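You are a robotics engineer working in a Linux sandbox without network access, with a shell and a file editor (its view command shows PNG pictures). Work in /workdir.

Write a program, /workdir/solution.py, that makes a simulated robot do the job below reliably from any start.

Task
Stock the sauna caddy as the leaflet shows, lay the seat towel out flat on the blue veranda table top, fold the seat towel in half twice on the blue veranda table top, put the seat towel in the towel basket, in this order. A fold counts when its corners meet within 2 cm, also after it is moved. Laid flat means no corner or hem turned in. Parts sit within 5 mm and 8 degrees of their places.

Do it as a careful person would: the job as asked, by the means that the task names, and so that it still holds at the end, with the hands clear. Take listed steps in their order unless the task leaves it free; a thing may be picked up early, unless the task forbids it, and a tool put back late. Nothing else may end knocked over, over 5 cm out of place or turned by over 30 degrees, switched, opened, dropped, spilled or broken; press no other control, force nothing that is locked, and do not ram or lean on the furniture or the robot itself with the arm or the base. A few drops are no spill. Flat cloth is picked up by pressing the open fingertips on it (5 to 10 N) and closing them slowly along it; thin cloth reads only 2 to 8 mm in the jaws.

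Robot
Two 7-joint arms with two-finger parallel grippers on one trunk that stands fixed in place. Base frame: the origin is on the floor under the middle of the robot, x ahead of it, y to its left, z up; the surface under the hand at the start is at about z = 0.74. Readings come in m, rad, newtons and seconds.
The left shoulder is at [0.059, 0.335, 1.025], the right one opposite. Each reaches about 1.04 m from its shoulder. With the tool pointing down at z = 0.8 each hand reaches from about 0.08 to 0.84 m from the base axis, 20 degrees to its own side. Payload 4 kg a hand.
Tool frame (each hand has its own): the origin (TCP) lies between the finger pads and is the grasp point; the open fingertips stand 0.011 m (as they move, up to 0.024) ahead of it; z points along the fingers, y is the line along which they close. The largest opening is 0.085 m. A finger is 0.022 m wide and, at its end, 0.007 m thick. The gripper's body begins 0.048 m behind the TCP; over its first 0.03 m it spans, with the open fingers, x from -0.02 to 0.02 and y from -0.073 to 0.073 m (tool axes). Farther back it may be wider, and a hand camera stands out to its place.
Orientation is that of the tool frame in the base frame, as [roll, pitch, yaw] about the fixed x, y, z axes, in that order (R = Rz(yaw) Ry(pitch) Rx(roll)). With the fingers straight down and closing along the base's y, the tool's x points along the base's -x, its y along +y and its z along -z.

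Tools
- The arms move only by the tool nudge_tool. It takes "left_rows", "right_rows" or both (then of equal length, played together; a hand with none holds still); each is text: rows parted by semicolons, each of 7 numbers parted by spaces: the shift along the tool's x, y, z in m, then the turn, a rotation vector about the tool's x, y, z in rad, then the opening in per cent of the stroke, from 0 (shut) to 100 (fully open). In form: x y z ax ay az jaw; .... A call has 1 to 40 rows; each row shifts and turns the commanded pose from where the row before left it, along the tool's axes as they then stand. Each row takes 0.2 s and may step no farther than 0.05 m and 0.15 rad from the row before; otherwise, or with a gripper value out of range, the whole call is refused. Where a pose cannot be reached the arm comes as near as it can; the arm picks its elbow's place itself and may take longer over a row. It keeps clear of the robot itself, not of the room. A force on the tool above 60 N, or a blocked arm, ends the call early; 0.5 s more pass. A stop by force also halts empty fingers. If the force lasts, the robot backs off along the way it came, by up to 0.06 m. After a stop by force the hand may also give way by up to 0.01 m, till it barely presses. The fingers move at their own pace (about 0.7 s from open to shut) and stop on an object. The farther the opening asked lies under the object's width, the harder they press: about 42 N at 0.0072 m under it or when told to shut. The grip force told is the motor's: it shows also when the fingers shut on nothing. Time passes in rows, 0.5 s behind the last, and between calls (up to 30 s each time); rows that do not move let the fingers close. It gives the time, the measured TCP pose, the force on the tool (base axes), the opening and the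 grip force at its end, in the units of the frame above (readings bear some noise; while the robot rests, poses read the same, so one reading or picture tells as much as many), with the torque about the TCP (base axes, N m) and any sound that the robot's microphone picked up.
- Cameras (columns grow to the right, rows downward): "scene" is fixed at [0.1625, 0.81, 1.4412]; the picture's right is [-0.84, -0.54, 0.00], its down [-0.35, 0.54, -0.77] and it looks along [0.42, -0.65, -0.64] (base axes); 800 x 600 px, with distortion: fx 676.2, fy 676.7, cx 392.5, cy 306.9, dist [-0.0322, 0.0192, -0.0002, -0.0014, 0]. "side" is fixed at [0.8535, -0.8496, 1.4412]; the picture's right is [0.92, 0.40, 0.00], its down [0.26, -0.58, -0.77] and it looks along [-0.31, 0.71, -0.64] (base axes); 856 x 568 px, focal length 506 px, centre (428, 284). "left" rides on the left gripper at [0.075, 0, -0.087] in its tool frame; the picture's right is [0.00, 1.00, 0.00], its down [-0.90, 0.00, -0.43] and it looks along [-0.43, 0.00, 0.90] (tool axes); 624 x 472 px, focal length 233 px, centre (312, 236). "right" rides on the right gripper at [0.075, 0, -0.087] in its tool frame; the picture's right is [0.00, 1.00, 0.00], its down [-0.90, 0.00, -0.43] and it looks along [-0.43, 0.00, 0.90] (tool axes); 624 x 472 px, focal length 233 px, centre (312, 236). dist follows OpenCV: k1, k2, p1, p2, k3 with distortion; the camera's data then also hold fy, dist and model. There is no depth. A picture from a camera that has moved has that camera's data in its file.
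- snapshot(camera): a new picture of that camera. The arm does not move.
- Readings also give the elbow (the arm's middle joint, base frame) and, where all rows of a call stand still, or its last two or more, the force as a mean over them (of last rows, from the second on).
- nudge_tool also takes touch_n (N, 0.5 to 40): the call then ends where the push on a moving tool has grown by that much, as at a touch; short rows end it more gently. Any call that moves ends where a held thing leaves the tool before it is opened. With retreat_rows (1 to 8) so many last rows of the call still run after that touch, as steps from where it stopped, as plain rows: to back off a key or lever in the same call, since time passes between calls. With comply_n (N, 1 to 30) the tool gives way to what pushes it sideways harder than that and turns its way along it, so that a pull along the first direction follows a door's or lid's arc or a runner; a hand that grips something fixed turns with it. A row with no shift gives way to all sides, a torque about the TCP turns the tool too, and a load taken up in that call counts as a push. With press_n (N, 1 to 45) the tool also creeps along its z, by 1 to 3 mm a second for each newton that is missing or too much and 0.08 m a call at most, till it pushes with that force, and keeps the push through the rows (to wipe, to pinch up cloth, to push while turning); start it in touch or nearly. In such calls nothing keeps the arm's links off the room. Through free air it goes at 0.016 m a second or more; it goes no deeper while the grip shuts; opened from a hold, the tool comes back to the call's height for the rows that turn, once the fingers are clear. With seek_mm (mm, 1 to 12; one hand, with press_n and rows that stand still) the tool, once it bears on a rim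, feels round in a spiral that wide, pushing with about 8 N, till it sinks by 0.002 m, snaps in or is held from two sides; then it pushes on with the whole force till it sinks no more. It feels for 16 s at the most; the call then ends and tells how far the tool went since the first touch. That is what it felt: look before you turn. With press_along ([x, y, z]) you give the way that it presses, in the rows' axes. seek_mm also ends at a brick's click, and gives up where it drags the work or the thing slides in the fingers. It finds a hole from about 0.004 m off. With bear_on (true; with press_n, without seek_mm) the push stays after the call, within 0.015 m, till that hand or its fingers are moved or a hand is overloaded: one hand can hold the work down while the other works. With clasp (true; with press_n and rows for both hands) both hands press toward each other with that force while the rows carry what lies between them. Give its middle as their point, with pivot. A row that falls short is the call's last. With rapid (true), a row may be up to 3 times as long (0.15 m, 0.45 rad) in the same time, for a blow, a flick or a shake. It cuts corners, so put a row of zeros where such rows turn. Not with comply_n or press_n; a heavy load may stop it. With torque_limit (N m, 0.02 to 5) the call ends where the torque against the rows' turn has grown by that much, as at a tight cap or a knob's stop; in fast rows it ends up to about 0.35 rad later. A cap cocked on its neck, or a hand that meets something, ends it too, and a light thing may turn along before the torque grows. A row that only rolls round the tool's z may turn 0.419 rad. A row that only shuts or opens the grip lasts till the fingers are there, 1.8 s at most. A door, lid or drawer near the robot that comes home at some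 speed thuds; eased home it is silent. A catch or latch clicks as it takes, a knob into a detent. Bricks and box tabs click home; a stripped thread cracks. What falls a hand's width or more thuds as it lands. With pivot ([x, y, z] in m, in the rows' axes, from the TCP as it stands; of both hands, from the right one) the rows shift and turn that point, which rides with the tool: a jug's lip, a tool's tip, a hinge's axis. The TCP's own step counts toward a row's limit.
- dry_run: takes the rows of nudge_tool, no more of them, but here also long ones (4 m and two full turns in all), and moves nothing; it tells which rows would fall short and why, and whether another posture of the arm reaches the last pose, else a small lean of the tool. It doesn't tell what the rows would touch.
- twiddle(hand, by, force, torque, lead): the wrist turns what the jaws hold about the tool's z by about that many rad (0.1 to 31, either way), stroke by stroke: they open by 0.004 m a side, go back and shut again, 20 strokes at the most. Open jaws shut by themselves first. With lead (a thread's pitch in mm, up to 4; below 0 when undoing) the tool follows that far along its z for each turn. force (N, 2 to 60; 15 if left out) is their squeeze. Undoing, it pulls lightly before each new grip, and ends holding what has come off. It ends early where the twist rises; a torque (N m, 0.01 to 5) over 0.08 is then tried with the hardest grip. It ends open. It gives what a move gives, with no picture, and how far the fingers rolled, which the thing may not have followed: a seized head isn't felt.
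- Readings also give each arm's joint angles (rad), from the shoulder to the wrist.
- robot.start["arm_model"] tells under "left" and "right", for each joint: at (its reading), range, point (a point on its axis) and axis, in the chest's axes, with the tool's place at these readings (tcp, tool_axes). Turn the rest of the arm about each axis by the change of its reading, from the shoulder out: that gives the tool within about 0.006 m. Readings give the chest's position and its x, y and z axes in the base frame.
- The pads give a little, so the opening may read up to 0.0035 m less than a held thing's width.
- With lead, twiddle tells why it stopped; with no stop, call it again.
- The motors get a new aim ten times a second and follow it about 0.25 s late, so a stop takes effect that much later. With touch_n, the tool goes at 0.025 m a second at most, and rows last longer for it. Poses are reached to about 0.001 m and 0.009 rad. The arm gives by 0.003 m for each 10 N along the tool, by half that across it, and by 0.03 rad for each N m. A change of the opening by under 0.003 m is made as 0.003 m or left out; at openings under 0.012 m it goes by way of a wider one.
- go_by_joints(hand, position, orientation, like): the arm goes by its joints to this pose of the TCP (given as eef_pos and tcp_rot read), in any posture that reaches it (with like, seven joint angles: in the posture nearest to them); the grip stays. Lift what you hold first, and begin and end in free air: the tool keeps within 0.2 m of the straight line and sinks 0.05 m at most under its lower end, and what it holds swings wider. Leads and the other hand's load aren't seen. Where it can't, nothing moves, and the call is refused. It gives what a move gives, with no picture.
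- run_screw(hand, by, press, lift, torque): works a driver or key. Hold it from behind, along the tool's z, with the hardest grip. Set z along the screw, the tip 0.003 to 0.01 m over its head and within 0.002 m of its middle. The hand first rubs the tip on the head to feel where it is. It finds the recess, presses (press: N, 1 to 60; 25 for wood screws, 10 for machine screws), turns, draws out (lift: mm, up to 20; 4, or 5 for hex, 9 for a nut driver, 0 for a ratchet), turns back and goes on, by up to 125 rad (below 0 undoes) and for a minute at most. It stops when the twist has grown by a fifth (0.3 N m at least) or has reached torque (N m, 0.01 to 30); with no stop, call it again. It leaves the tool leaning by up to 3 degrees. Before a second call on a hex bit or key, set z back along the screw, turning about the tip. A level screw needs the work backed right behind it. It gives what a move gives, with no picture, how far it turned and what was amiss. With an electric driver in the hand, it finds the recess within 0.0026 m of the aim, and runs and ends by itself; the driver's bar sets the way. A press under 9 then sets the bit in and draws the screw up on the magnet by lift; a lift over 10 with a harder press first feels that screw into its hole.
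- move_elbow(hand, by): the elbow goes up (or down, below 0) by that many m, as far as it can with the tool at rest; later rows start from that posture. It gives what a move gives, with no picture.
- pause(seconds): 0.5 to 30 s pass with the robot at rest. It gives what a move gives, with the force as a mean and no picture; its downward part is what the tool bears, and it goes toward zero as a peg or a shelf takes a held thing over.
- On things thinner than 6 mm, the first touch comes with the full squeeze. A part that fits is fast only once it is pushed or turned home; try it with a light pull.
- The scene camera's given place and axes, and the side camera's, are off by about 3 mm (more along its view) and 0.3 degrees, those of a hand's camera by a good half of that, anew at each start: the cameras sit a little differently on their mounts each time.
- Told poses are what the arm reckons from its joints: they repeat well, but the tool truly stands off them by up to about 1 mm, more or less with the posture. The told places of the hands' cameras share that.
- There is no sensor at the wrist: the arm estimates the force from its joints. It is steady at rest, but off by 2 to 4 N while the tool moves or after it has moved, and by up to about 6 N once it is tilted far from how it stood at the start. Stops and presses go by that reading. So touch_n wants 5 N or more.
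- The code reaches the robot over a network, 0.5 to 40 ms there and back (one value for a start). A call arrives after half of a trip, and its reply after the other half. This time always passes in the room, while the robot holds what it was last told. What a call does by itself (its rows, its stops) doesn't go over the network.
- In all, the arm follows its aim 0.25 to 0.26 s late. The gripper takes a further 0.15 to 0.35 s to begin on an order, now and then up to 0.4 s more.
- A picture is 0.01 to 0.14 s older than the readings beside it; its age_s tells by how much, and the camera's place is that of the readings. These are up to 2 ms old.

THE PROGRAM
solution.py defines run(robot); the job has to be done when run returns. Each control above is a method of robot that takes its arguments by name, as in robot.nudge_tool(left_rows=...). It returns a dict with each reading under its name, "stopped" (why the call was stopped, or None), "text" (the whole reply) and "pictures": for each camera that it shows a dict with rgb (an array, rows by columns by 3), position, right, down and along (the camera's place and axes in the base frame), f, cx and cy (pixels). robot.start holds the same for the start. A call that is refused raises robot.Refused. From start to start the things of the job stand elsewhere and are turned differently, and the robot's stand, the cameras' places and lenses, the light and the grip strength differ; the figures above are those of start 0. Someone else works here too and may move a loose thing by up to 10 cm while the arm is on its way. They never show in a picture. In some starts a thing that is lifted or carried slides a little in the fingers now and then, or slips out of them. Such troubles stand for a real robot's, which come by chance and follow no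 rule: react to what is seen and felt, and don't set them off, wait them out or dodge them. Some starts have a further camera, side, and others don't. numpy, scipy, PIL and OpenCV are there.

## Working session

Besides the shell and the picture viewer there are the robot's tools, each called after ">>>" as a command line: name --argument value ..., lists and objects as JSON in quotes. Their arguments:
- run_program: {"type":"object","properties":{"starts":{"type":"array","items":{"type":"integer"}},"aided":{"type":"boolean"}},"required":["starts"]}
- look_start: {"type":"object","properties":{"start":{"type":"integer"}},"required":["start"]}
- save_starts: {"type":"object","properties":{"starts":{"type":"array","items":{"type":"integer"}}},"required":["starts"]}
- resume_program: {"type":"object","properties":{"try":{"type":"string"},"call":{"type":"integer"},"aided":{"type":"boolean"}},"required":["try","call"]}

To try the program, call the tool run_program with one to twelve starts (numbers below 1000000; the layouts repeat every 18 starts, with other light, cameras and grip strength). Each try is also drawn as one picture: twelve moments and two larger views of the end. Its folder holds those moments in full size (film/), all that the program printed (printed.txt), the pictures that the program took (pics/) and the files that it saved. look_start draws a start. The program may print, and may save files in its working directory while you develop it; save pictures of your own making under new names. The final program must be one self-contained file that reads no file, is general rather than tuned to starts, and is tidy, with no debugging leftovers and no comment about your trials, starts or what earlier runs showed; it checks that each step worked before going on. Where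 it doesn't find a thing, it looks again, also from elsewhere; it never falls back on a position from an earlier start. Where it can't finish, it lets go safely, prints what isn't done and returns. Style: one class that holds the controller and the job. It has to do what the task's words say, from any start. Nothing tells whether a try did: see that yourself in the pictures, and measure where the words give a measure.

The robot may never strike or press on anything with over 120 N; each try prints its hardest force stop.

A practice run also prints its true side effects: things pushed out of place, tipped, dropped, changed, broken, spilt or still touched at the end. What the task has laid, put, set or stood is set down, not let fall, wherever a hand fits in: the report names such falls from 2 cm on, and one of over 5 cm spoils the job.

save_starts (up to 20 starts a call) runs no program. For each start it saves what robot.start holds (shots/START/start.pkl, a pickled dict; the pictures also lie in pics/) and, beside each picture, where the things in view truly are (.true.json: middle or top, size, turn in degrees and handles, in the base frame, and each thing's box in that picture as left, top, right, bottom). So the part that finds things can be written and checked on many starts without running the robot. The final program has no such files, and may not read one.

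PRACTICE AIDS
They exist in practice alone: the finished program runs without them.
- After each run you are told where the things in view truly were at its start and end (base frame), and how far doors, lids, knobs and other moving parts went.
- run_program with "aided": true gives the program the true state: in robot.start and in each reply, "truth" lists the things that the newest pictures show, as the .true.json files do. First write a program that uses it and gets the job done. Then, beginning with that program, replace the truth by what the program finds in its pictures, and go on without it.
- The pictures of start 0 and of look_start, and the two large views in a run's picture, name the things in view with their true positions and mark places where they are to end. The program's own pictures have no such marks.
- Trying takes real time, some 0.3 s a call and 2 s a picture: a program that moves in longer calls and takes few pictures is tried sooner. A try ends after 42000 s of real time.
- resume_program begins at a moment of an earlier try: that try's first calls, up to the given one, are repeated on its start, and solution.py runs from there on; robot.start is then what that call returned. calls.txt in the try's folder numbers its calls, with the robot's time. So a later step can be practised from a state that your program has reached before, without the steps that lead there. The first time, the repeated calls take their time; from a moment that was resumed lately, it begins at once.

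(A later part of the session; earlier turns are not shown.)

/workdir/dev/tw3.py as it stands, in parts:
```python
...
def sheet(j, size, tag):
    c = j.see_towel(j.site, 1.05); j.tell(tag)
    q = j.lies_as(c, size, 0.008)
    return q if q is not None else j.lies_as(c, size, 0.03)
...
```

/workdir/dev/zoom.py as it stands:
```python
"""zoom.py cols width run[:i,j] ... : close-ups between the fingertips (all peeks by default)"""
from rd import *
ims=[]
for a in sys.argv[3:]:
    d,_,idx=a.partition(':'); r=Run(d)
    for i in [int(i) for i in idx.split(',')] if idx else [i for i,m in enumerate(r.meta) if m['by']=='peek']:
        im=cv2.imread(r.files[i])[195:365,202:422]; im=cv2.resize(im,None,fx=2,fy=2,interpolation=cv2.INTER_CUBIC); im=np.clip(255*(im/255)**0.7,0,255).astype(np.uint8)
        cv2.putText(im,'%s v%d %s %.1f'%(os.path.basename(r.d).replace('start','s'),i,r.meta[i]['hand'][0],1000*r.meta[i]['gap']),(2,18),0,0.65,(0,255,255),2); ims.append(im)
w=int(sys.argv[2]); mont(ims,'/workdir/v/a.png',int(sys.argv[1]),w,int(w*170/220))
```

```bash
cd /workdir; sed -n 900,1330p dev/core.py
```

```text
    def stock_caddy(self):
        """Put the parts in their holes in the leaflet's order, looking anew after each setback."""
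        for turn in range(10):
            if self.take_stock(turn):
                for part in PARTS[len(self.stocked):]:
                    if part not in self.loose or not self.stock(part):
                        self.note("SETBACK", part.name)
                        break
                    del self.loose[part]
                    self.stocked.append(part)
                else:
                    return True
        return False

    # ---- seeing the towel ----

    def room(self, points):
        """How far table points lie from the front edge, the basket, the caddy and the leaflet."""
        def from_box(frame, size):
            return np.linalg.norm(np.maximum(np.abs(within(frame, points)) - np.array(size[:2]) / 2, 0), axis=-1)

        stand = np.r_[placed(self.leaflet, (0.2, 0.0)), self.leaflet[2]]
        return np.stack([points[..., 0] - self.front, from_box(self.basket, BASKET), from_box(self.caddy, CADDY_SIZE),
                         from_box(stand, (0.4, LEAFLET[1]))], -1)

    def look_down(self, hand, place, z):
        """A picture of the table round a place."""
        yaw = SIDE[hand] * max(0.0, SIDE[hand] * bearing(place - SHOULDER[hand][:2]) + 0.25)
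        self.go(hand, self.leaning(hand, place, z - TABLE, yaw, STROKE), rest=2)
        return self.look(hand)

    def find_site(self):
        """Find the basket and the table's edge, and choose where the towel is to lie. Returns whether that worked."""
        for turn in range(4):
            shift = 0.05 * min(turn, 1) * heading(2.4 * turn)
            views = [self.look_down("right", shift + place, 1.12) for place in ((0.36, -0.2), (0.55, -0.3))]
            front, (basket, contrast) = table_front(views[0]), find_basket(views)
            self.note("front", front, "basket", basket, round(contrast, 2))
            if front is not None and contrast > 0.4:
                self.front, self.basket = front, basket
                sites = plane_grid((0.35, -0.25), (0.65, 0.25), 0.005).reshape(-1, 2)
                spare = self.room(sites[:, None] + spaced(SQUARE * TOWEL[::-1], 0.02)).min(1) - (0.055, 0.08, 0.09, 0.06)
                crowding = np.sum(np.minimum(spare, 0) ** 2, axis=1) + 0.02 * np.sum((sites - (0.48, 0.0)) ** 2, axis=1)
                self.site = sites[np.argmin(crowding)]
                self.note("site", self.site, spare[np.argmin(crowding)])
                self.park("right")
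                return True
        return False

    def map_towel(self, view):
        grid = plane_grid((self.front, self.basket[1] - 0.1), (self.front + TABLE_DEPTH - 0.05, self.caddy[1] + 0.1), CELL)
        return map_cloth(view, grid, np.all(self.room(grid) > (0.005, 0.008, 0.008, 0.008), axis=-1))

    def see_towel(self, place, z=1.13):
        """Look at the towel, from higher up or farther aside until all of it shows."""
        cloth = None
        for turn in range(4):
            cloth = self.map_towel(self.look_down("left", place + (0.01, 0.0), min(z + 0.04 * turn, 1.2)))
            if cloth is None:
                place = self.site + 0.12 * heading(2.4 * turn)
            elif cloth.cut:
                place = (cloth.outline.min(0) + cloth.outline.max(0)) / 2
            else:
                break
        return cloth

    # ---- handling the towel ----

    def leaning(self, hand, place, lift, yaw, gap):
        """The most upright reachable pose with the fingertips over a place; near the table, both equally high."""
        azimuth = bearing(np.subtract(place, SHOULDER[hand][:2]))
        yaw = azimuth + SIDE[hand] * np.clip(SIDE[hand] * (yaw - azimuth), 0.13, 5.4)
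        away = heading(azimuth - yaw)
        ways = [unit(away * (1, 0)), away] if lift < 0.03 else [away]
        for way, lean in ((way, lean) for way in ways for lean in np.arange(0, 0.6 if way[1] == 0 else 1.2, 0.02)):
            ahead, aside = np.sin(lean) * way
            pose = Pose(0, 0, 0, yaw, np.arctan2(ahead, np.cos(lean)), np.arcsin(aside), gap)
            axes = tool_axes(pose)
            tips = raised(place, TABLE + lift + np.abs(axes[2, :2]) @ (0.011, gap / 2 + 0.005))
            pose = Pose(*(tips - tip_reach(gap) * axes[:, 2]), *pose[3:])
            if self.spare_reach(hand, pose) > 0.012:
                break
        return pose

    def nearest_yaw(self, hand, place, way):
        """The yaw nearest to the hand's own in which its fingers close along a way."""
        yaws = [self.wrist_yaw(hand, place, bearing(way) + turn) for turn in (np.pi / 2, -np.pi / 2)]
        return sorted(yaws, key=lambda choice: abs(choice[0] - self.goal[hand].yaw) + 10 * (choice[1] < 0))[0][0]

    def fits(self, hand, pose):
        """Whether a hand reaches a pose and has room there."""
        posts = self.obstacles(None)
        posts = posts[np.linalg.norm(posts[:, :2] - pose[:2], axis=1) < 0.2]
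        return self.spare_reach(hand, pose) > 0.01 and self.clearance(pose, box_points(hand_boxes(pose.gap), 0.02), posts) > 0.004

    def apart(self, *poses):
        """The least distance between the hands in two poses."""
        one, other = (pose[:3] + box_points(hand_boxes(pose.gap), 0.025) @ tool_axes(pose).T for pose in poses)
        return cdist(one, other).min()

    def park(self, *hands):
        """Take empty hands up and out of the way."""
        paths = {}
        for hand in hands:
            now = self.goal[hand]
            paths[hand] = [now if now.z > 0.88 else self.leaning(hand, now[:2], 0.13, now.yaw, now.gap),
                           self.park_pose(hand)._replace(gap=STROKE)]
        if not self.move(paths):
            for hand in hands:
                self.home(hand)

    def hands_at(self, hold, gap):
        return {hand: self.leaning(hand, hold[:2] + SIDE[hand] * hold.span / 2 * heading(hold.angle), hold.lift,
                                   hold.angle + self.twist[hand], gap) for hand in SIDE}

    def carry(self, *holds, gap=0.0, pace=0.04, **options):
        """Lead both hands together through some holds. Returns whether they arrived."""
        steps = []
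        for hold in holds:
            change = np.subtract(hold, self.hold)
            count = int(np.ceil(max((np.linalg.norm(change[:3]) + abs(change[4]) / 2) / pace, abs(change[3]) / 0.1, 1)))
            steps += [self.hands_at(Hold(*(self.hold + change * (k + 1) / count)), gap) for k in range(count)]
            self.hold = hold
        return self.move({hand: [step[hand] for step in steps] for hand in SIDE}, **options)

    def measure_hold(self):
        """Take the hold from where the shut fingertips are."""
        self.hold = hold_between(*(place + tip_reach(0) * axes[:, 2] - TABLE * UP for place, axes in map(self.tool, SIDE)))

    def grips(self, *hands):
        return all(self.goal[hand].gap == 0 and self.width(hand) > 0.0007 for hand in hands)

    def pinch(self, poses, press=True):
        """Close the fingertips slowly along the cloth and ease it off the table. Returns whether all hands have cloth."""
        closing = {}
        for hand, pose in poses.items():
            if press:
                self.go(hand, pose._replace(z=pose.z - 0.006), touch_n=6)
                self.note("touch", hand, np.round(pose, 3), round(self.tool(hand)[0][2] - pose.z, 4))
            level = self.tool(hand)[0][2] - 0.0035 if press else pose.z
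            gaps = np.linspace(pose.gap, 0.0, 8)
            sag = np.abs(tool_axes(pose)[2, 1:]) @ [gaps / 2, [tip_reach(gap) for gap in gaps]]
            levels = level + 0.8 * np.r_[0, sag[:-1] - sag[0]]
            closing[hand] = [pose._replace(x=pose.x + 0.001 * (k % 2), z=z, gap=gap) for k, (z, gap) in enumerate(zip(levels, gaps))]
        self.move(closing, rest=3)
        self.note("shut", [(self.width(hand), self.state[hand + "_ft_force"]) for hand in poses])
        self.move({hand: [path[-1]._replace(z=path[-1].z + rise) for rise in np.geomspace(0.0015, 0.02, 9)]
                   for hand, path in closing.items()}, rest=1)
        self.note("eased", [self.width(hand) for hand in poses])
        self.peek(*poses)
        return self.grips(*poses)

    def drop(self, *hands):
        """Open the fingers where they are and leave."""
        self.move({hand: [self.goal[hand]._replace(z=self.goal[hand].z + 0.001, gap=0.03)] for hand in hands}, rest=3)
        self.park(*hands)

    def pinch_tip(self, hand, tip, inward):
        """Pinch the cloth just inside a tip of its outline, and deeper in if that fails."""
        for depth in (0.02, 0.035, 0.06):
            place = tip + depth * inward
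            pose = self.leaning(hand, place, 0.0, self.nearest_yaw(hand, place, inward), 0.04)
            if self.fits(hand, pose) and pose.x > self.front + 0.015 and self.apart(pose, self.goal[OTHER[hand]]) > 0.03:
                above = self.leaning(hand, place, 0.14, pose.yaw, pose.gap)
                if self.go(hand, above, pose._replace(z=pose.z + 0.04)) and self.pinch({hand: pose}):
                    return True
                self.set_gap(hand, 0.04, rest=2)
                self.go(hand, above)
        return False

    def choose_twist(self, holds, gap):
        """Turn each hand's camera inward or outward, so that both have room in some holds. Returns whether they do."""
        options = {hand: [] for hand in SIDE}
        for halves in range(-1, 4):
            self.twist = {hand: SIDE[hand] * np.pi * halves for hand in SIDE}
            for hand in SIDE:
                poses = [self.hands_at(hold, gap)[hand] for hold in holds]
                strain = max(abs(pose.yaw - hold.angle - self.twist[hand]) for pose, hold in zip(poses, holds))
                if strain < 0.5 and all(self.fits(hand, pose) for pose in poses):
                    options[hand].append((self.twist[hand], 0.05 * strain + 0.0005 * halves, poses))
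        best = -np.inf
        for (left, left_cost, left_poses), (right, right_cost, right_poses) in product(*options.values()):
            apart = min(0.05, *map(self.apart, left_poses, right_poses))
            if apart > 0.02 and apart - left_cost - right_cost > best:
                best, self.twist = apart - left_cost - right_cost, {"left": left, "right": right}
        return best > -np.inf

    def plan_lay(self, grip, gap, end, way, length):
        """The holds that lift cloth till a length hangs free and draw it down along a way to an end; None without room."""
        high = Hold(*(end[:2] - (length + 0.025) * way), end.lift + length + 0.045, end.angle, grip.span)
        holds = [grip, Hold(*(2 * np.array(grip[:2]) + high[:2]) / 3, high.lift, grip.angle, grip.span), high,
                 high._replace(lift=end.lift + length + 0.014), shifted(end, -0.02 * way, 0.018), end, shifted(end, 0.018 * way)]
        if grip.x - grip.span / 2 * abs(np.cos(grip.angle)) > self.front + 0.012 and self.choose_twist(holds, gap):
            return holds
        self.note("no room", np.round(grip, 3), np.round(end, 3))
        return None

    def pinch_pair(self, hold, gap):
        """Pinch the cloth at both places of a hold, closing across the line between them. Returns whether that worked."""
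        poses = self.hands_at(hold, gap)
        self.park(*SIDE)
        self.hold = Hold(0.45, 0.0, 0.25, np.pi / 2, 0.5)
        ready = self.move({hand: [pose] for hand, pose in self.hands_at(self.hold, gap).items()})
        ready = ready and self.carry(hold._replace(lift=0.14), gap=gap)
        ready = ready and self.move({hand: [pose._replace(z=pose.z + 0.02)] for hand, pose in poses.items()}, rest=1)
        self.hold = hold._replace(lift=hold.lift + 0.02)
        if ready and (hold.lift == 0 or self.move({hand: [pose] for hand, pose in poses.items()})):
            return self.pinch(poses, press=hold.lift == 0)
        return False

    def lay(self, holds, gap, least=0.0):
        """Carry out a planned lay, if the jaws catch cloth of some least thickness. Returns whether all went well."""
        if not (self.pinch_pair(holds[0], gap) and all(self.width(hand) > least for hand in SIDE)):
            self.drop(*SIDE)
            return False
        hung = self.carry(self.hold._replace(lift=0.05), *holds[1:3], rest=5) and self.grips(*SIDE)
        self.note("hung", hung, [self.width(hand) for hand in SIDE])
        self.scene()
        if not (hung and self.carry(*holds[3:-1], pace=0.025)):
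            self.abandon()
            return False
        self.release(holds[-1])
        return True

    def release(self, hold):
        """Open the fingers on the way to a hold, and leave."""
        self.peek(*SIDE)
        self.carry(hold, gap=0.036, rest=3)
        self.carry(hold._replace(lift=0.15), gap=0.036)
        self.park(*SIDE)

    def abandon(self):
        """Set down in the clear whatever the hands still hold."""
        holding = [hand for hand in SIDE if self.grips(hand)]
        if holding and all(self.goal[hand].gap == 0 for hand in SIDE):
            self.measure_hold()
            aside = sum(SIDE[hand] for hand in holding) * self.hold.span / 2
            self.carry(self.hold._replace(lift=max(self.hold.lift, 0.25)),
                       Hold(self.site[0], self.site[1] - aside / 2, 0.4, np.pi / 2, self.hold.span))
        if len(holding) == 2:
            self.carry(Hold(self.site[0] + 0.08, self.site[1], 0.02, np.pi / 2, min(self.hold.span, 0.3)))
        elif holding:
            hand = holding[0]
            self.park(OTHER[hand])
            self.go(hand, *(self.leaning(hand, self.site + (ahead, SIDE[hand] * aside), lift, 0.0, 0.0)
                            for ahead, aside, lift in ((0.0, -0.05, 0.4), (0.05, 0.12, 0.02))))
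        self.drop(*SIDE)

    def draw_out(self, hand):
        """Hang the towel from one hand, draw it along the table, and pinch its tail with the other hand."""
        way = np.array([0.0, SIDE[hand]])
        here, line = np.array(self.goal[hand][:2]), self.site + (0.02, 0.0)
        self.go(OTHER[hand], self.park_pose(OTHER[hand])._replace(y=line[1] - 0.45 * SIDE[hand], yaw=-0.6 * SIDE[hand]))
        self.go(hand, self.leaning(hand, (2 * here + line) / 3, 0.2, self.goal[hand].yaw, 0.0),
                self.leaning(hand, line - 0.18 * way, 0.55, 0.0, 0.0), rest=4)
        if not self.grips(hand):
            return False
        self.go(hand, *(self.leaning(hand, line + along * way, lift, 0.0, 0.0) for along, lift in ((0.0, 0.4), (0.19, 0.19), (0.23, 0.16))),
                pace=0.035)
        cloth = self.map_towel(self.look_down(OTHER[hand], line - 0.16 * way + (0.03, 0.0), 1.02)) if self.grips(hand) else None
        self.tell("kite")
        if cloth is None:
            return False
        tail = find_tip(cloth, -way)
        corners = [corner for corner in find_corners(cloth) if (corner[0] - tail[0]) @ way < 0.05]
        self.note("corners", np.round(corners, 3).tolist())
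        return self.pinch_tip(OTHER[hand], *min(corners or [tail], key=lambda corner: corner[0] @ way))

    def stretch(self):
        """Lift the towel by both hands and part them until it is taut. Returns whether both still have it."""
        self.measure_hold()
        self.twist = {hand: np.pi * np.round(self.goal[hand].yaw / np.pi) - np.pi / 2 for hand in SIDE}
        place = np.array(self.goal["left"][:2]), np.array(self.goal["right"][:2])
        self.move({hand: [self.leaning(hand, at, 0.17, self.twist[hand] + self.hold.angle, 0.0)] for hand, at in zip(SIDE, place)})
        self.hold = self.hold._replace(lift=0.17)
        if self.grips(*SIDE) and self.carry(Hold(*self.site, 0.3, np.pi / 2, min(self.hold.span, 0.3))):
            self.carry(self.hold._replace(span=0.51), touch_n=5)
            self.measure_hold()
            self.note("span", self.hold.span)
            self.carry(self.hold._replace(span=self.hold.span - 0.012))
        return self.grips(*SIDE)

    def open_heap(self, cloth, turn):
        """Take the towel by a tip and by the corner that then hangs lowest, and lay it down stretched between them."""
        middle = cloth.outline.mean(0)
        tips = sorted((find_tip(cloth, heading(angle)) for angle in np.arange(0, 2 * np.pi, np.pi / 8)),
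                      key=lambda found: -np.linalg.norm(found[0] - middle))
        corners = sorted(find_corners(cloth), key=lambda found: bluntness(cloth, found[0], (0.018, 0.035, 0.05)))
        tips = [(tip, inward) for tip, inward in corners[turn % 3 // 2:] + tips[2 * (turn % 4):]
                if np.all(self.room(tip + 0.02 * inward) > (0.02, 0.06, 0.07, 0.05))]
        tip, inward = tips[0] if tips else (middle, unit(self.site - middle))
        hand = "left" if tip[1] > middle[1] else "right"
        self.park(*SIDE)
        if not self.pinch_tip(hand, tip, inward):
            return self.park(hand)
        for passes in range(3):
            if not (self.draw_out(hand) and self.stretch()):
                return self.abandon()
            if self.hold.span > 0.36 or passes == 2:
                break
            self.carry(self.hold._replace(lift=0.06, span=min(self.hold.span, 0.28)))
            self.drop(hand)
            hand = OTHER[hand]
        line = self.site + (0.11, 0.0) + np.arange(-0.3, 0.3, 0.005)[:, None] * (0, 1)
        free = line[np.all(self.room(line) > (0.0, 0.075, 0.085, 0.045), axis=1) | (np.abs(line - self.site)[:, 1] < 0.15)]
        end = Hold(*free.mean(0), 0.008, np.pi / 2, min(self.hold.span, np.ptp(free[:, 1])))
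        if not self.carry(shifted(end, (-0.3, 0.0), 0.31)._replace(span=self.hold.span), shifted(end, (-0.12, 0.0), 0.12), end, pace=0.03):
            return self.abandon()
        self.release(end)

    def lay_by_hem(self, hem):
        """Take a hem by its ends and lay the towel out behind it. Returns whether there was room to try."""
        line = hem.line
        inward = leftward(line[-1] - line[0])
        ends = [end + 0.014 * unit(inner - end) + 0.012 * inward for end, inner in (line[:2], line[:-3:-1])]
        right, left = sorted(ends, key=lambda end: end[1] + 0.4 * end[0] * (line[0, 1] + line[-1, 1]) / 2)
        grip = hold_between(*raised([left, right], 0.0))
        if hem.drop == TOWEL[1]:
            angle, way = np.pi / 2, heading(np.pi if inward[0] < 0 and hem.merit > 0.8 else 0.0)
        else:
            angle = 0.0 if left[0] > right[0] else np.pi
            way = heading(angle + np.pi / 2)
        for short in (0.02, 0.04, 0.06):
            end = self.site + (hem.drop / 2 - short) * way
            holds = self.plan_lay(grip, 0.04, Hold(*end, 0.004, angle, grip.span), way, hem.drop - 0.02)
            if holds is not None:
                self.last_held = end
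                self.lay(holds, 0.04)
                return True
        return False

    def smooth(self, corners):
        """Skim outward over each pair of opposite corners, just clear of the flat cloth."""
        outward = unit(unit(corners - np.roll(corners, 1, 0)) + unit(corners - np.roll(corners, -1, 0)))
        self.park(*SIDE)
        for pair in ((0, 2), (1, 3)):
            paths = {}
            for hand, k in zip(SIDE, sorted(pair, key=lambda k: -corners[k, 1])):
                yaw = self.nearest_yaw(hand, corners[k], outward[k])
                for beyond, turn in product((0.02, 0.005, -0.01), (0.0, SIDE[hand] * np.pi, -SIDE[hand] * np.pi)):
                    path = [self.leaning(hand, corners[k] + along * outward[k], lift, yaw + turn, 0.0)
                            for along, lift in ((-0.07, 0.13), (-0.07, 0.025), (-0.07, 0.004), (beyond, 0.004), (beyond, 0.13))]
                    if abs(path[3].yaw - yaw - turn) < 0.5 and self.fits(hand, path[3]):
                        paths[hand] = path
                        break
            self.note("skim", {hand: np.round(path[3][:4], 2) for hand, path in paths.items()})
            if paths and self.move({hand: path[:2] for hand, path in paths.items()}):
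                self.move({hand: path[2:4] for hand, path in paths.items()}, pace=0.02)
                self.move({hand: path[4:] for hand, path in paths.items()})
        self.park(*SIDE)

    def lies_as(self, cloth, size, stray, misfit):
        """The corners, long side first, if the cloth lies as a rectangle of a size within some limits; otherwise None."""
        if cloth is None or cloth.cut:
            return None
        corners, strayed = fit_sheet(cloth)
        sides = np.linalg.norm(np.roll(corners, -1, 0) - corners, axis=1)
        first = int(sides[0] + sides[2] < sides[1] + sides[3])
        errors = np.roll(sides, -first) - np.tile(size, 2)
        self.note("sheet", np.round(errors * 1000), "stray", round(strayed * 1000, 1), "area", round(cloth.area / np.prod(size), 3))
        return np.roll(corners, -first, 0) if strayed < stray and np.abs(errors).max() < misfit else None

    def spread_towel(self):
        """Work the towel until it lies flat. Returns its corners, or None."""
        smoothed = False
        for turn in range(self.ROUNDS):
            cloth = self.see_towel(self.site)
            self.tell("round")
            corners = self.lies_as(cloth, TOWEL, *((0.009, 0.012) if smoothed else (0.035, 0.025)))
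            if corners is not None and smoothed:
                return corners
            smoothed = corners is not None
            if smoothed:
                self.smooth(corners)
            elif cloth is not None:
                hems = find_hems(cloth)
                hems.sort(key=lambda hem: 0.15 * (np.linalg.norm(hem.line[[0, -1]].mean(0) - self.last_held) < 0.09) - hem.merit)
                self.note("hems", [(np.round(hem.line[[0, -1]], 3).tolist(), round(hem.merit, 2)) for hem in hems[:3]])
                if not any(self.lay_by_hem(hem) for hem in hems[:8]):
                    self.open_heap(cloth, turn)
        return None

    def fold(self, corners, layers):
        """Fold a sheet in half across its long side: lift it by the line of the crease and draw it down again."""
        near, far = sorted(((corners[0] + corners[1]) / 2, (corners[2] + corners[3]) / 2), key=lambda end: end[0])
        inset = 0.014 * unit(far - near)
        grip = hold_between(*raised([near + inset, far - inset], 0.0))
        gap, angle, way = (0.04, np.pi / 2, heading(np.pi)) if layers == 1 else (self.FOLD_GAP, np.pi, heading(-np.pi / 2))
        length = TOWEL[layers - 1] / 2 - gap / 2 + 0.008
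        holds = self.plan_lay(grip, gap, Hold(*(self.site + length / 2 * way), 0.004 * layers, angle, grip.span), way, length)
        if holds is not None and layers == 2:
            holds[-1] = self.crease = holds[-2]  # the last crease is left standing, to be taken again
        return holds is not None and self.lay(holds, gap, least=0.004 * (layers - 1))

    def stow(self):
        """Take the folded towel again by its standing crease, and lay it in the basket."""
        way = heading(self.basket[2] - np.pi / 2)
        end = Hold(*(self.basket[:2] + 0.055 * way), 0.013, np.pi + self.basket[2], self.crease.span)
        high = shifted(end, -0.145 * way, 0.21)
        holds = [self.crease, shifted(self.crease, (0.0, 0.05), high.lift), high, shifted(high, (0, 0), -0.06),
                 shifted(end, -0.02 * way, 0.018), end, shifted(end, 0.012 * way)]
        return self.choose_twist(holds, 0.03) and self.lay(holds, 0.04, least=0.004)


def run(robot):
    pass
```

>>> resume_program --try "015_start11" --call 245 --aided true

```text
start 11: the program ran to its end; ended at 481 s after 32 calls; force stops 0; side effects: none; picture: runs/023_start11/film.png
truly, at the start (base frame, m): sauna caddy middle [0.518, 0.431, 0.751], turned -89.0 degrees; brown scent bottle middle [0.473, 0.252, 0.785], turned -10.0 degrees; green scent bottle middle [0.456, 0.054, 0.785], turned 76.0 degrees; grey scent bottle middle [0.583, 0.138, 0.785], turned 20.0 degrees; foot balm pot middle [0.299, 0.191, 0.766], turned 135.0 degrees; round yellow soap middle [0.364, 0.019, 0.758], turned -65.0 degrees; round bath brush middle [0.482, 0.181, 0.773], turned -59.0 degrees; berry cordial can middle [0.591, 0.212, 0.786], turned 46.0 degrees; berry cordial can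 middle [0.641, -0.006, 0.786], turned 26.0 degrees; seat towel middle [0.446, -0.115, 0.759], its own corners [[0.456, -0.01, 0.741], [0.511, -0.158, 0.741], [0.392, -0.23, 0.742], [0.347, -0.063, 0.756]], 27% lying open; blue veranda table top top [0.62, -0.05, 0.74], turned -90.0 degrees; towel basket top [0.538, -0.43, 0.745], turned -114.0 degrees; towel basket middle [0.538, -0.43, 0.76], turned -114.0 degrees; sauna caddy leaflet middle [0.83, 0.223, 0.873], turned -95.0 degrees
truly, at the end (base frame, m): sauna caddy middle [0.518, 0.431, 0.751], turned -89.0 degrees; brown scent bottle middle [0.561, 0.468, 0.793], turned -92.0 degrees; green scent bottle middle [0.563, 0.397, 0.793], turned 136.0 degrees; grey scent bottle middle [0.483, 0.466, 0.793], turned 19.0 degrees; foot balm pot middle [0.484, 0.395, 0.774], turned 135.0 degrees; round yellow soap middle [0.405, 0.463, 0.766], turned -65.0 degrees; round bath brush middle [0.407, 0.393, 0.781], turned -59.0 degrees; berry cordial can middle [0.639, 0.399, 0.794], turned 39.0 degrees; berry cordial can middle [0.637, 0.47, 0.794], turned 25.0 degrees; seat towel middle [0.465, 0.013, 0.75], its own corners [[0.594, 0.077, 0.761], [0.478, 0.147, 0.741], [0.509, 0.051, 0.741], [0.586, 0.064, 0.755]], 30% lying open; blue veranda table top top [0.62, -0.05, 0.74], turned -90.0 degrees; towel basket top [0.538, -0.43, 0.745], turned -114.0 degrees; towel basket middle [0.538, -0.43, 0.76], turned -114.0 degrees; sauna caddy leaflet middle [0.83, 0.223, 0.873], turned -95.0 degrees
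```

>>> resume_program --try "015_start11" --call 245 --aided true

```text
start 11: the program ran to its end; ended at 481 s after 32 calls; force stops 0; side effects: none; picture: runs/024_start11/film.png
truly, at the start (base frame, m): sauna caddy middle [0.518, 0.431, 0.751], turned -89.0 degrees; brown scent bottle middle [0.473, 0.252, 0.785], turned -10.0 degrees; green scent bottle middle [0.456, 0.054, 0.785], turned 76.0 degrees; grey scent bottle middle [0.583, 0.138, 0.785], turned 20.0 degrees; foot balm pot middle [0.299, 0.191, 0.766], turned 135.0 degrees; round yellow soap middle [0.364, 0.019, 0.758], turned -65.0 degrees; round bath brush middle [0.482, 0.181, 0.773], turned -59.0 degrees; berry cordial can middle [0.591, 0.212, 0.786], turned 46.0 degrees; berry cordial can middle [0.641, -0.006, 0.786], turned 26.0 degrees; seat towel middle [0.446, -0.115, 0.759], its own corners [[0.456, -0.01, 0.741], [0.511, -0.158, 0.741], [0.392, -0.23, 0.742], [0.347, -0.063, 0.756]], 27% lying open; blue veranda table top top [0.62, -0.05, 0.74], turned -90.0 degrees; towel basket top [0.538, -0.43, 0.745], turned -114.0 degrees; towel basket middle [0.538, -0.43, 0.76], turned -114.0 degrees; sauna caddy leaflet middle [0.83, 0.223, 0.873], turned -95.0 degrees
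truly, at the end (base frame, m): sauna caddy middle [0.518, 0.431, 0.751], turned -89.0 degrees; brown scent bottle middle [0.561, 0.468, 0.793], turned -92.0 degrees; green scent bottle middle [0.563, 0.397, 0.793], turned 136.0 degrees; grey scent bottle middle [0.483, 0.466, 0.793], turned 19.0 degrees; foot balm pot middle [0.484, 0.395, 0.774], turned 135.0 degrees; round yellow soap middle [0.405, 0.463, 0.766], turned -65.0 degrees; round bath brush middle [0.407, 0.393, 0.781], turned -59.0 degrees; berry cordial can middle [0.639, 0.399, 0.794], turned 39.0 degrees; berry cordial can middle [0.637, 0.47, 0.794], turned 25.0 degrees; seat towel middle [0.494, 0.002, 0.744], its own corners [[0.605, 0.071, 0.752], [0.593, 0.087, 0.743], [0.605, 0.072, 0.746], [0.61, 0.058, 0.741]], 27% lying open; blue veranda table top top [0.62, -0.05, 0.74], turned -90.0 degrees; towel basket top [0.538, -0.43, 0.745], turned -114.0 degrees; towel basket middle [0.538, -0.43, 0.76], turned -114.0 degrees; sauna caddy leaflet middle [0.83, 0.223, 0.873], turned -95.0 degrees
```

```bash
cd /workdir; cat runs/023_start11/log.txt; cat runs/024_start11/log.txt; python dev/zoom.py 6 290 023_start11 024_start11; cat dev/res.py; cat dev/devjob.py
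```

```text
[0 v-1 t429 r0] calibrated [0.5185 0.432  4.7348] 1 [0.7416 0.1548 0.2183 0.5557 1.5992 0.9539]
[0 v-1 t429 r0] leaflet [ 0.7348  0.2318 -0.0935]
[0 v-1 t429 r0] front 0.27400000000000013 basket [ 0.5363 -0.4247 -0.4135]
[0 v-1 t429 r0] site [0.49  0.025]
[0 v-1 t429 r0] STOCKED
[0 v-1 t429 r0] VAR middle [0.015, 0.036, 0.6]
[2 v0 t430 r1] sheet [ 8. -0.  5.  3.] stray 4.7 area 1.037
[9 v0 t452 r32] pressed 0.07 [(0.0713, 5.5), (0.0716, 8.3)]
[10 v0 t452 r33] C g1 [[582, 186, 7], [575, 185, 0], [581, -131, 0], [582, -135, 3]] 0.76
  [11] STOP stopped in row 2 (left hand): the held thing left the tool; the commanded pose is now the measured one
[15 v1 t457 r57] pressed 0.0 [(0.004, 6.3), (0.0072, 7.0)]
[16 v1 t457 r57] C g2 [[583, 174, 7], [574, 178, 0], [578, -128, 0], [581, -121, 4]] 0.76
[18 v2 t460 r70] eased [0.004, 0.0025]
[21 v3 t463 r88] C hung [[595, 158, 34], [478, 227, 2], [506, 96, 0], [590, 157, 31]] 0.939
[25 v4 t468 r113] C down [[594, 102, 19], [475, 171, 0], [509, 75, 0], [587, 87, 12]] 0.777
[31 v6 t481 r128] sheet [-2. 20. 44. 50.] stray 47.9 area 1.286
[31 v6 t481 r128] T quarter open 0.3 top 0.776 [[0.594, 0.077, 0.761], [0.478, 0.147, 0.741], [0.509, 0.051, 0.741], [0.586, 0.064, 0.755]]
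[32 v6 t481 r129] C quarter [[594, 77, 20], [478, 147, 0], [509, 51, 0], [586, 64, 14]] 0.776
[0 v-1 t429 r0] calibrated [0.5185 0.432  4.7348] 1 [0.7416 0.1548 0.2183 0.5557 1.5992 0.9539]
[0 v-1 t429 r0] leaflet [ 0.7348  0.2318 -0.0935]
[0 v-1 t429 r0] front 0.27400000000000013 basket [ 0.5363 -0.4247 -0.4135]
[0 v-1 t429 r0] site [0.49  0.025]
[0 v-1 t429 r0] STOCKED
[0 v-1 t429 r0] VAR middle [0.022, 0.028, 0.0]
[2 v0 t430 r1] sheet [ 8. -0.  5.  3.] stray 4.7 area 1.037
[9 v0 t453 r34] pressed 0.063 [(0.0644, 7.0), (0.0616, 6.9)]
[10 v0 t453 r35] C g1 [[583, 181, 7], [576, 181, 0], [582, -126, 0], [583, -130, 2]] 0.766
  [11] STOP stopped in row 1 (left hand): the held thing left the tool; the commanded pose is now the measured one
[15 v1 t458 r62] pressed 0.0 [(0.0029, 7.1), (0.005, 5.8)]
[16 v1 t458 r62] C g2 [[595, 160, 6], [589, 161, 0], [588, -107, 0], [589, -107, 3]] 0.771
[18 v2 t461 r78] eased [0.0025, 0.0047]
[21 v3 t464 r95] C hung [[608, 162, 48], [594, 145, 33], [604, 160, 49], [603, 149, 50]] 0.951
[25 v4 t469 r119] C down [[607, 87, 11], [595, 103, 2], [605, 88, 4], [610, 74, 0]] 0.775
[31 v6 t481 r136] sheet [ 6. 23.  1.  9.] stray 14.9 area 1.125
[31 v6 t481 r136] T quarter open 0.27 top 0.764 [[0.605, 0.071, 0.752], [0.593, 0.087, 0.743], [0.605, 0.072, 0.746], [0.61, 0.058, 0.741]]
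[32 v6 t481 r136] C quarter [[605, 71, 11], [593, 87, 2], [605, 72, 5], [610, 58, 0]] 0.764
"""set a job up for a resumed try"""
from devjob import *
import re
class R(Dev):
    DEPTH=0.002; INSET=0.012; GAP=0.04; ROUNDS=6; FOLD_GAP=0.04
    def restore(s, run):
        log = open(f'/workdir/runs/{run}/log.txt').read(); f = lambda t: np.array(t.split(), float)
        m = re.findall(r'calibrated \[(.*?)\] \S+ \[(.*?)\]', log)[-1]
        s.caddy = f(m[0]); s.mount['left'] = f(m[1]) / 1000
        s.leaflet = f(re.findall(r'leaflet \[(.*?)\]', log)[-1]); s.basket = f(re.findall(r'basket \[(.*?)\]', log)[-1])
        s.front = float(re.findall(r'front ([\d.]+)', log)[-1]); s.site = f(re.findall(r'site \[(.*?)\]', log)[-1])
        s.stocked = list(PARTS)
        s.note('calibrated', s.caddy, 1, s.mount['left'] * 1000); s.note('leaflet', s.leaflet); s.note('front', s.front, 'basket', s.basket); s.note('site', s.site); s.note('STOCKED')
        for h in SIDE:
            s.goal[h] = s.goal[h]._replace(yaw=s.wrist_yaw(h, s.goal[h], s.goal[h].yaw)[0])
    def truth(s):
        return (s.things('seat towel') or [None])[0]
    def tell(s, tag):
        t = s.truth()
        if t: s.note('T', tag, 'open', t['lies_open'], 'top', t['top_z'], t['own_corners'])
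    def true_corners(s, tag=None):
        s.robot.snapshot(camera='scene')
        c = np.array(s.truth()['own_corners'])
        if tag: s.note('C', tag, np.round((c - (0, 0, 0.741)) * 1000).astype(int).tolist(), s.truth()['top_z'])
        return c
    def peek(s, *hands):
        for h in hands: s.look(h)
    def scene(s):
        s.robot.snapshot(camera='scene')
def guard(fn, cls=R):
    def run(robot):
        j = cls(robot)
        try: fn(j)
        except Exception: j.note(traceback.format_exc())
        finally: j.save()
    return run
import sys, pickle, time, json, traceback
sys.path.insert(0, '/workdir/dev')
from core import *
import core
np.set_printoptions(suppress=True, linewidth=200, precision=4)
NAMES = {'first can': 'berry cordial can', 'second can': 'berry cordial can', 'green bottle': 'green scent bottle', 'brown bottle': 'brown scent bottle',
         'grey bottle': 'grey scent bottle', 'balm pot': 'foot balm pot', 'soap': 'round yellow soap', 'brush': 'round bath brush'}

def watchdog(limit):
    """Ends a practice try that takes too long."""
    import threading, os, signal, faulthandler
    def late(*a): raise TimeoutError('watchdog')
    try:
        signal.signal(signal.SIGALRM, late); signal.alarm(int(limit))
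    except ValueError:
        pass
    t = threading.Timer(limit + 120, lambda: os._exit(3)); t.daemon = True; t.start()

class Spy:
    """Logs every call of the robot."""
    def __init__(s, robot):
        s._r = robot; s.start = robot.start; s.Refused = robot.Refused; s.n = 0; s.truth = robot.start.get('truth'); s.t = robot.start.get('t', 0)
        s.f = open('log.txt', 'w', buffering=1); s.t0 = time.time()
    def __getattr__(s, name):
        fn = getattr(s._r, name)
        def call(**kw):
            r = fn(**kw); s.n += 1
            if r.get('truth') and (name == 'snapshot' or not s.truth): s.truth = r['truth']
            s.t = r.get('t', s.t)
            if r.get('stopped') and 'as much as was asked' not in r['stopped']: print(f'  [{s.n}] STOP', r['stopped'][:200], file=s.f)
            for l in r['text'].split('\n'):
                if name != 'dry_run' and any(k in l for k in ('out of reach', 'sound', 'heard', 'thud', 'click')): print(f'  [{s.n}] !!', l[:200], file=s.f)
            return r
        return call

class Dev(SaunaJob):
    LIMIT = 3300
    def __init__(s, robot):
        s.views = []; watchdog(s.LIMIT)
        super().__init__(Spy(robot))
    def note(s, *a):
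        print(f'[{s.robot.n} v{len(s.views) - 1} t{s.robot.t:.0f} r{time.time() - s.robot.t0:.0f}]', *a, file=s.robot.f)
    def look(s, hand):
        v = super().look(hand)
        s.views.append(dict(hand=hand, tool=v['tool'], gap=s.width(hand), truth=s.robot.truth, mount=s.mount[hand].copy(), n=s.robot.n, goal=dict(s.goal),
                            tools={h: s.tool(h) for h in SIDE}, by=sys._getframe(1).f_code.co_name))
        v['index'] = len(s.views) - 1; s.save()
        return v
    def save(s):
        pickle.dump(s.views, open('views.pkl', 'wb'))
    def things(s, name):
        return [t for t in s.robot.truth if t['name'] == name] if s.robot.truth else []
```

View /workdir/v/a.png

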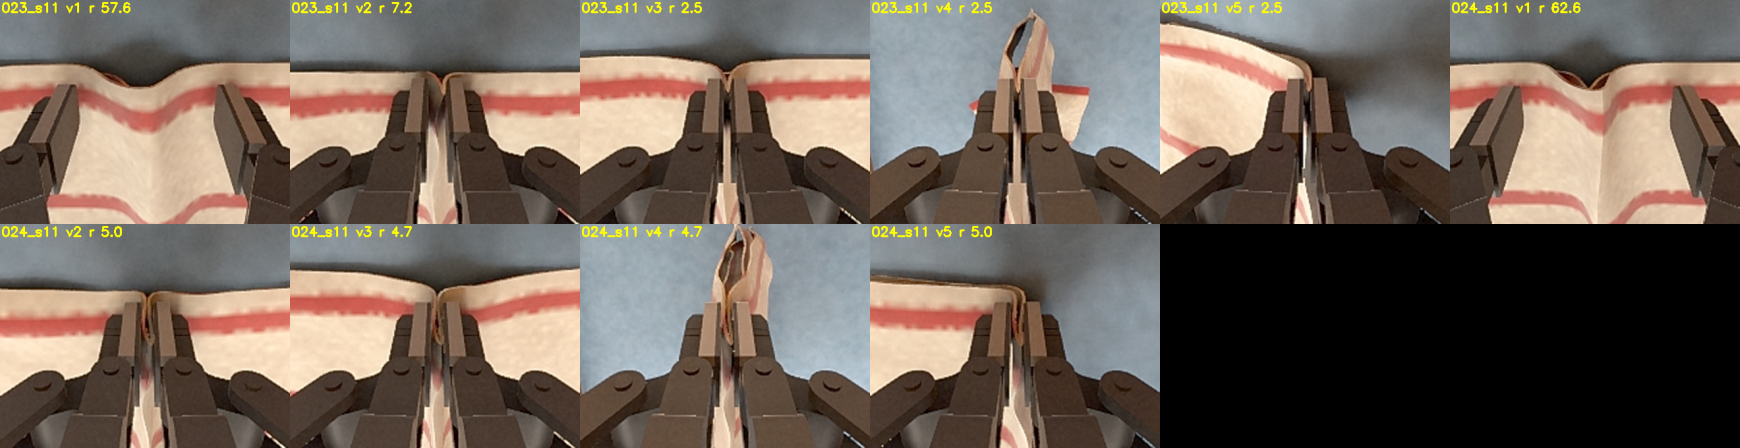

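```bash
cd /workdir
cat dev/ir4.py; cat runs/021_start11/log.txt | tail -n +6; cat runs/022_start11/log.txt | tail -n +6; cat dev/zoom.py; ls runs | tail -20; python -c "import mujoco" ; nproc
```

```text
from res import *
def counter():
    f = '/workdir/dev/count.txt'; k = int(open(f).read()); open(f, 'w').write(str(k + 1)); return k
def squeeze(j, poses, final, depth=0.0035, drift=(0.0, 0.0), touch=True):
    """press and close to a final gap"""
    closing = {}
    for hand, pose in poses.items():
        if touch: j.go(hand, pose._replace(z=pose.z - 0.008), touch_n=6)
        level = j.tool(hand)[0][2] - depth if touch else pose.z
        gaps = np.linspace(pose.gap, final, 2 + int((pose.gap - final) / 0.0055))
        sag = np.array([tip_reach(g) for g in gaps]); levels = level + 0.85 * np.r_[0, sag[:-1] - sag[0]]
        shut = np.r_[0, pose.gap - gaps[:-1]]
        closing[hand] = [pose._replace(x=pose.x + 0.001 * (k % 2) + drift[0] * d, y=pose.y + drift[1] * d, z=z, gap=gap) for k, (z, gap, d) in enumerate(zip(levels, gaps, shut))]
    j.move(closing, rest=3)
    j.note('squeeze', round(final, 3), [(j.width(h), j.state[h + '_ft_force'][2]) for h in poses])
    return {h: p[-1] for h, p in closing.items()}
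def ease(j, last, top=0.02):
    j.move({h: [p._replace(z=p.z + rise) for rise in np.geomspace(0.0015, top, 9)] for h, p in last.items()}, rest=1)
    j.note('eased', [j.width(h) for h in last])
def fold2(j, gap, extra, drag, off):
    corners = j.lies_as(j.see_towel(j.site, 1.05), (TOWEL[1], TOWEL[0] / 2), 0.03, 0.04)
    near, far = sorted(((corners[0] + corners[1]) / 2, (corners[2] + corners[3]) / 2), key=lambda end: end[0]); way = heading(-np.pi / 2)
    inset = 0.014 * unit(far - near); grip = shifted(hold_between(*raised([near + inset, far - inset], 0.0)), off * way)
    length = TOWEL[1] / 2 - (gap + extra) / 2 + 0.008
    holds = j.plan_lay(grip, gap, Hold(*(j.site + (length / 2 - drag) * way), 0.008, np.pi, grip.span), way, length)
    def pinch(poses, press=True):
        if extra:
            last = squeeze(j, poses, gap - extra); j.true_corners('g1')
            j.move({h: [p._replace(z=p.z + 0.012), p._replace(z=p.z + 0.012, gap=gap)] for h, p in last.items()}, rest=3)
            j.move({h: [p._replace(z=p.z + 0.008)] for h, p in poses.items()})
        last = squeeze(j, poses, 0.0); j.peek('right'); j.true_corners('g2')
        ease(j, last); j.peek('right'); j.true_corners('eased')
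        return True
    j.pinch = pinch
    j.pinch_pair(holds[0], gap)
    j.carry(j.hold._replace(lift=0.05), *holds[1:3], rest=5); j.true_corners('hung'); j.note([j.width(h) for h in SIDE])
    j.carry(*holds[3:-2], shifted(holds[-2], drag * way, 0.006), pace=0.025); j.true_corners('down')
    j.carry(shifted(j.hold, 0.03 * way, 0.0), gap=0.036, rest=3); j.peek('right')
    j.carry(j.hold._replace(lift=0.15), gap=0.036); j.park(*SIDE)
def regrip(j, d, tilt):
    corners = j.lies_as(j.see_towel(j.site, 1.0), np.array(TOWEL) / 2, 0.03, 0.04); j.tell('quarter'); j.true_corners('quarter')
    if corners is None: return
    near, far = sorted(sorted(corners, key=lambda c: c[1])[:2], key=lambda c: c[0]); along = unit(far - near); inward = leftward(along)
    gap = d + 0.012; mid = (d - 0.012) / 2 * inward
    grip = hold_between(*raised([near + 0.014 * along + mid, far - 0.014 * along + mid], 0.0))
    j.choose_twist([grip], gap)
    def pinch(poses, press=True):
        tilted = {}
        for h, p in poses.items():
            q = p._replace(roll=tilt * np.sign(np.cos(p.yaw))); shift = tip_reach(gap) * (tool_axes(p)[:, 2] - tool_axes(q)[:, 2])
            tilted[h] = Pose(*(q[:3] + shift + 0.003 * UP), *q[3:])
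        j.move({h: [p._replace(z=p.z + 0.02)] for h, p in tilted.items()}); j.peek('right')
        last = squeeze(j, tilted, d / 2, drift=inward / 2); j.peek('right')
        last = squeeze(j, last, 0.0, drift=inward / 2, touch=False); j.peek(*SIDE); j.true_corners('p2')
        ease(j, last); j.peek('right'); j.true_corners('eased')
        return True
    j.pinch = pinch
    j.pinch_pair(grip, gap); j.goal = {h: p._replace(roll=0.0) for h, p in j.goal.items()}
    j.hold = shifted(j.hold, gap / 2 * inward)
    j.carry(shifted(j.hold, 0.1 * inward, 0.17), rest=5); j.true_corners('hung'); j.note([j.width(h) for h in SIDE])
    j.carry(j.hold._replace(lift=0.13), shifted(j.hold, -0.13 * inward)._replace(lift=0.016), shifted(j.hold, -0.17 * inward)._replace(lift=0.012), pace=0.025); j.true_corners('down')
    j.carry(shifted(j.hold, -0.03 * inward), gap=0.036, rest=3); j.peek('right')
    j.carry(j.hold._replace(lift=0.15), gap=0.036); j.park(*SIDE)
    j.lies_as(j.see_towel(j.site, 1.0), np.array(TOWEL) / 2, 0.03, 0.04); j.tell('quarter'); j.true_corners('again')
def main(j):
    j.restore('012_start11'); k = counter(); f, g = VARIANTS[k % len(VARIANTS)]
    j.note('VAR', f, g)
    fold2(j, *f); regrip(j, *g)
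VARIANTS = [((0.085, 0.0, 0.04, 0.0), (0.05, 0.07)), ((0.085, 0.025, 0.04, 0.0), (0.068, 0.05))]
run = guard(main)
[0 v-1 t429 r0] VAR classic [0.05]
[2 v0 t430 r1] sheet [ 8. -0.  5.  3.] stray 4.7 area 1.037
[10 v0 t454 r39] squeeze 0.0 [(0.0068, 3.3), (0.0086, 5.4)]
[12 v1 t456 r53] eased [0.0065, 0.0076]
[15 v3 t456 r55] C eased [[588, 183, 6], [582, 183, 0], [572, -96, 12], [573, -97, 17]] 0.781
[17 v3 t460 r71] C down [[587, 186, 7], [580, 188, 3], [578, 143, 7], [577, 143, 11]] 0.772
[21 v5 t461 r78] C open [[589, 193, 6], [582, 195, 4], [574, 164, 27], [562, 162, 35]] 0.776
[23 v5 t463 r85] C skim [[589, 193, 3], [582, 195, 0], [579, 183, 16], [583, 202, 12]] 0.763
[28 v7 t474 r96] sheet [ 5. 12.  7.  1.] stray 3.7 area 1.086
[28 v7 t474 r96] T quarter open 0.26 top 0.763 [[0.589, 0.193, 0.744], [0.582, 0.195, 0.743], [0.579, 0.182, 0.759], [0.578, 0.199, 0.763]]
[29 v7 t474 r97] C quarter [[589, 193, 3], [582, 195, 2], [579, 182, 18], [578, 199, 22]] 0.763
[0 v-1 t429 r0] VAR middle [0.07, 8]
[2 v0 t430 r1] sheet [ 8. -0.  5.  3.] stray 4.7 area 1.037
[9 v0 t454 r36] pressed [(0.004, 8.5), (0.004, 8.1)]
[10 v0 t454 r37] C g2 [[585, 160, 2], [572, 170, 2], [581, -106, 0], [581, -110, 3]] 0.771
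[11 v0 t456 r50] eased [0.0036, 0.004]
[14 v1 t459 r67] C hung [[609, 158, 43], [576, 137, 11], [587, 158, 39], [591, 148, 41]] 0.945
[17 v2 t461 r77] C brush [[604, 153, 0], [558, 138, 0], [588, 130, 8], [595, 113, 0]] 0.889
[19 v2 t463 r90] C down [[609, 90, 7], [562, 93, 0], [594, 88, 6], [600, 76, 0]] 0.778
[25 v4 t475 r107] sheet [ 4. 36. 11.  7.] stray 33.0 area 1.156
[25 v4 t475 r107] T quarter open 0.28 top 0.758 [[0.601, 0.08, 0.748], [0.555, 0.08, 0.741], [0.585, 0.079, 0.747], [0.591, 0.068, 0.741]]
[26 v4 t475 r108] C quarter [[601, 80, 7], [555, 80, 0], [585, 79, 6], [591, 68, 0]] 0.758
"""zoom.py cols width run[:i,j] ... : close-ups between the fingertips (all peeks by default)"""
from rd import *
ims=[]
for a in sys.argv[3:]:
    d,_,idx=a.partition(':'); r=Run(d)
    for i in [int(i) for i in idx.split(',')] if idx else [i for i,m in enumerate(r.meta) if m['by']=='peek']:
        im=cv2.imread(r.files[i])[195:365,202:422]; im=cv2.resize(im,None,fx=2,fy=2,interpolation=cv2.INTER_CUBIC); im=np.clip(255*(im/255)**0.7,0,255).astype(np.uint8)
        cv2.putText(im,'%s v%d %s %.1f'%(os.path.basename(r.d).replace('start','s'),i,r.meta[i]['hand'][0],1000*r.meta[i]['gap']),(2,18),0,0.65,(0,255,255),2); ims.append(im)
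w=int(sys.argv[2]); mont(ims,'/workdir/v/a.png',int(sys.argv[1]),w,int(w*170/220))
012_start14
012_start15
012_start16
012_start17
012_start6
012_start7
012_start8
012_start9
013_start11
014_start11
015_start11
016_start11
017_start11
018_start11
019_start11
020_start11
021_start11
022_start11
023_start11
024_start11
2
```

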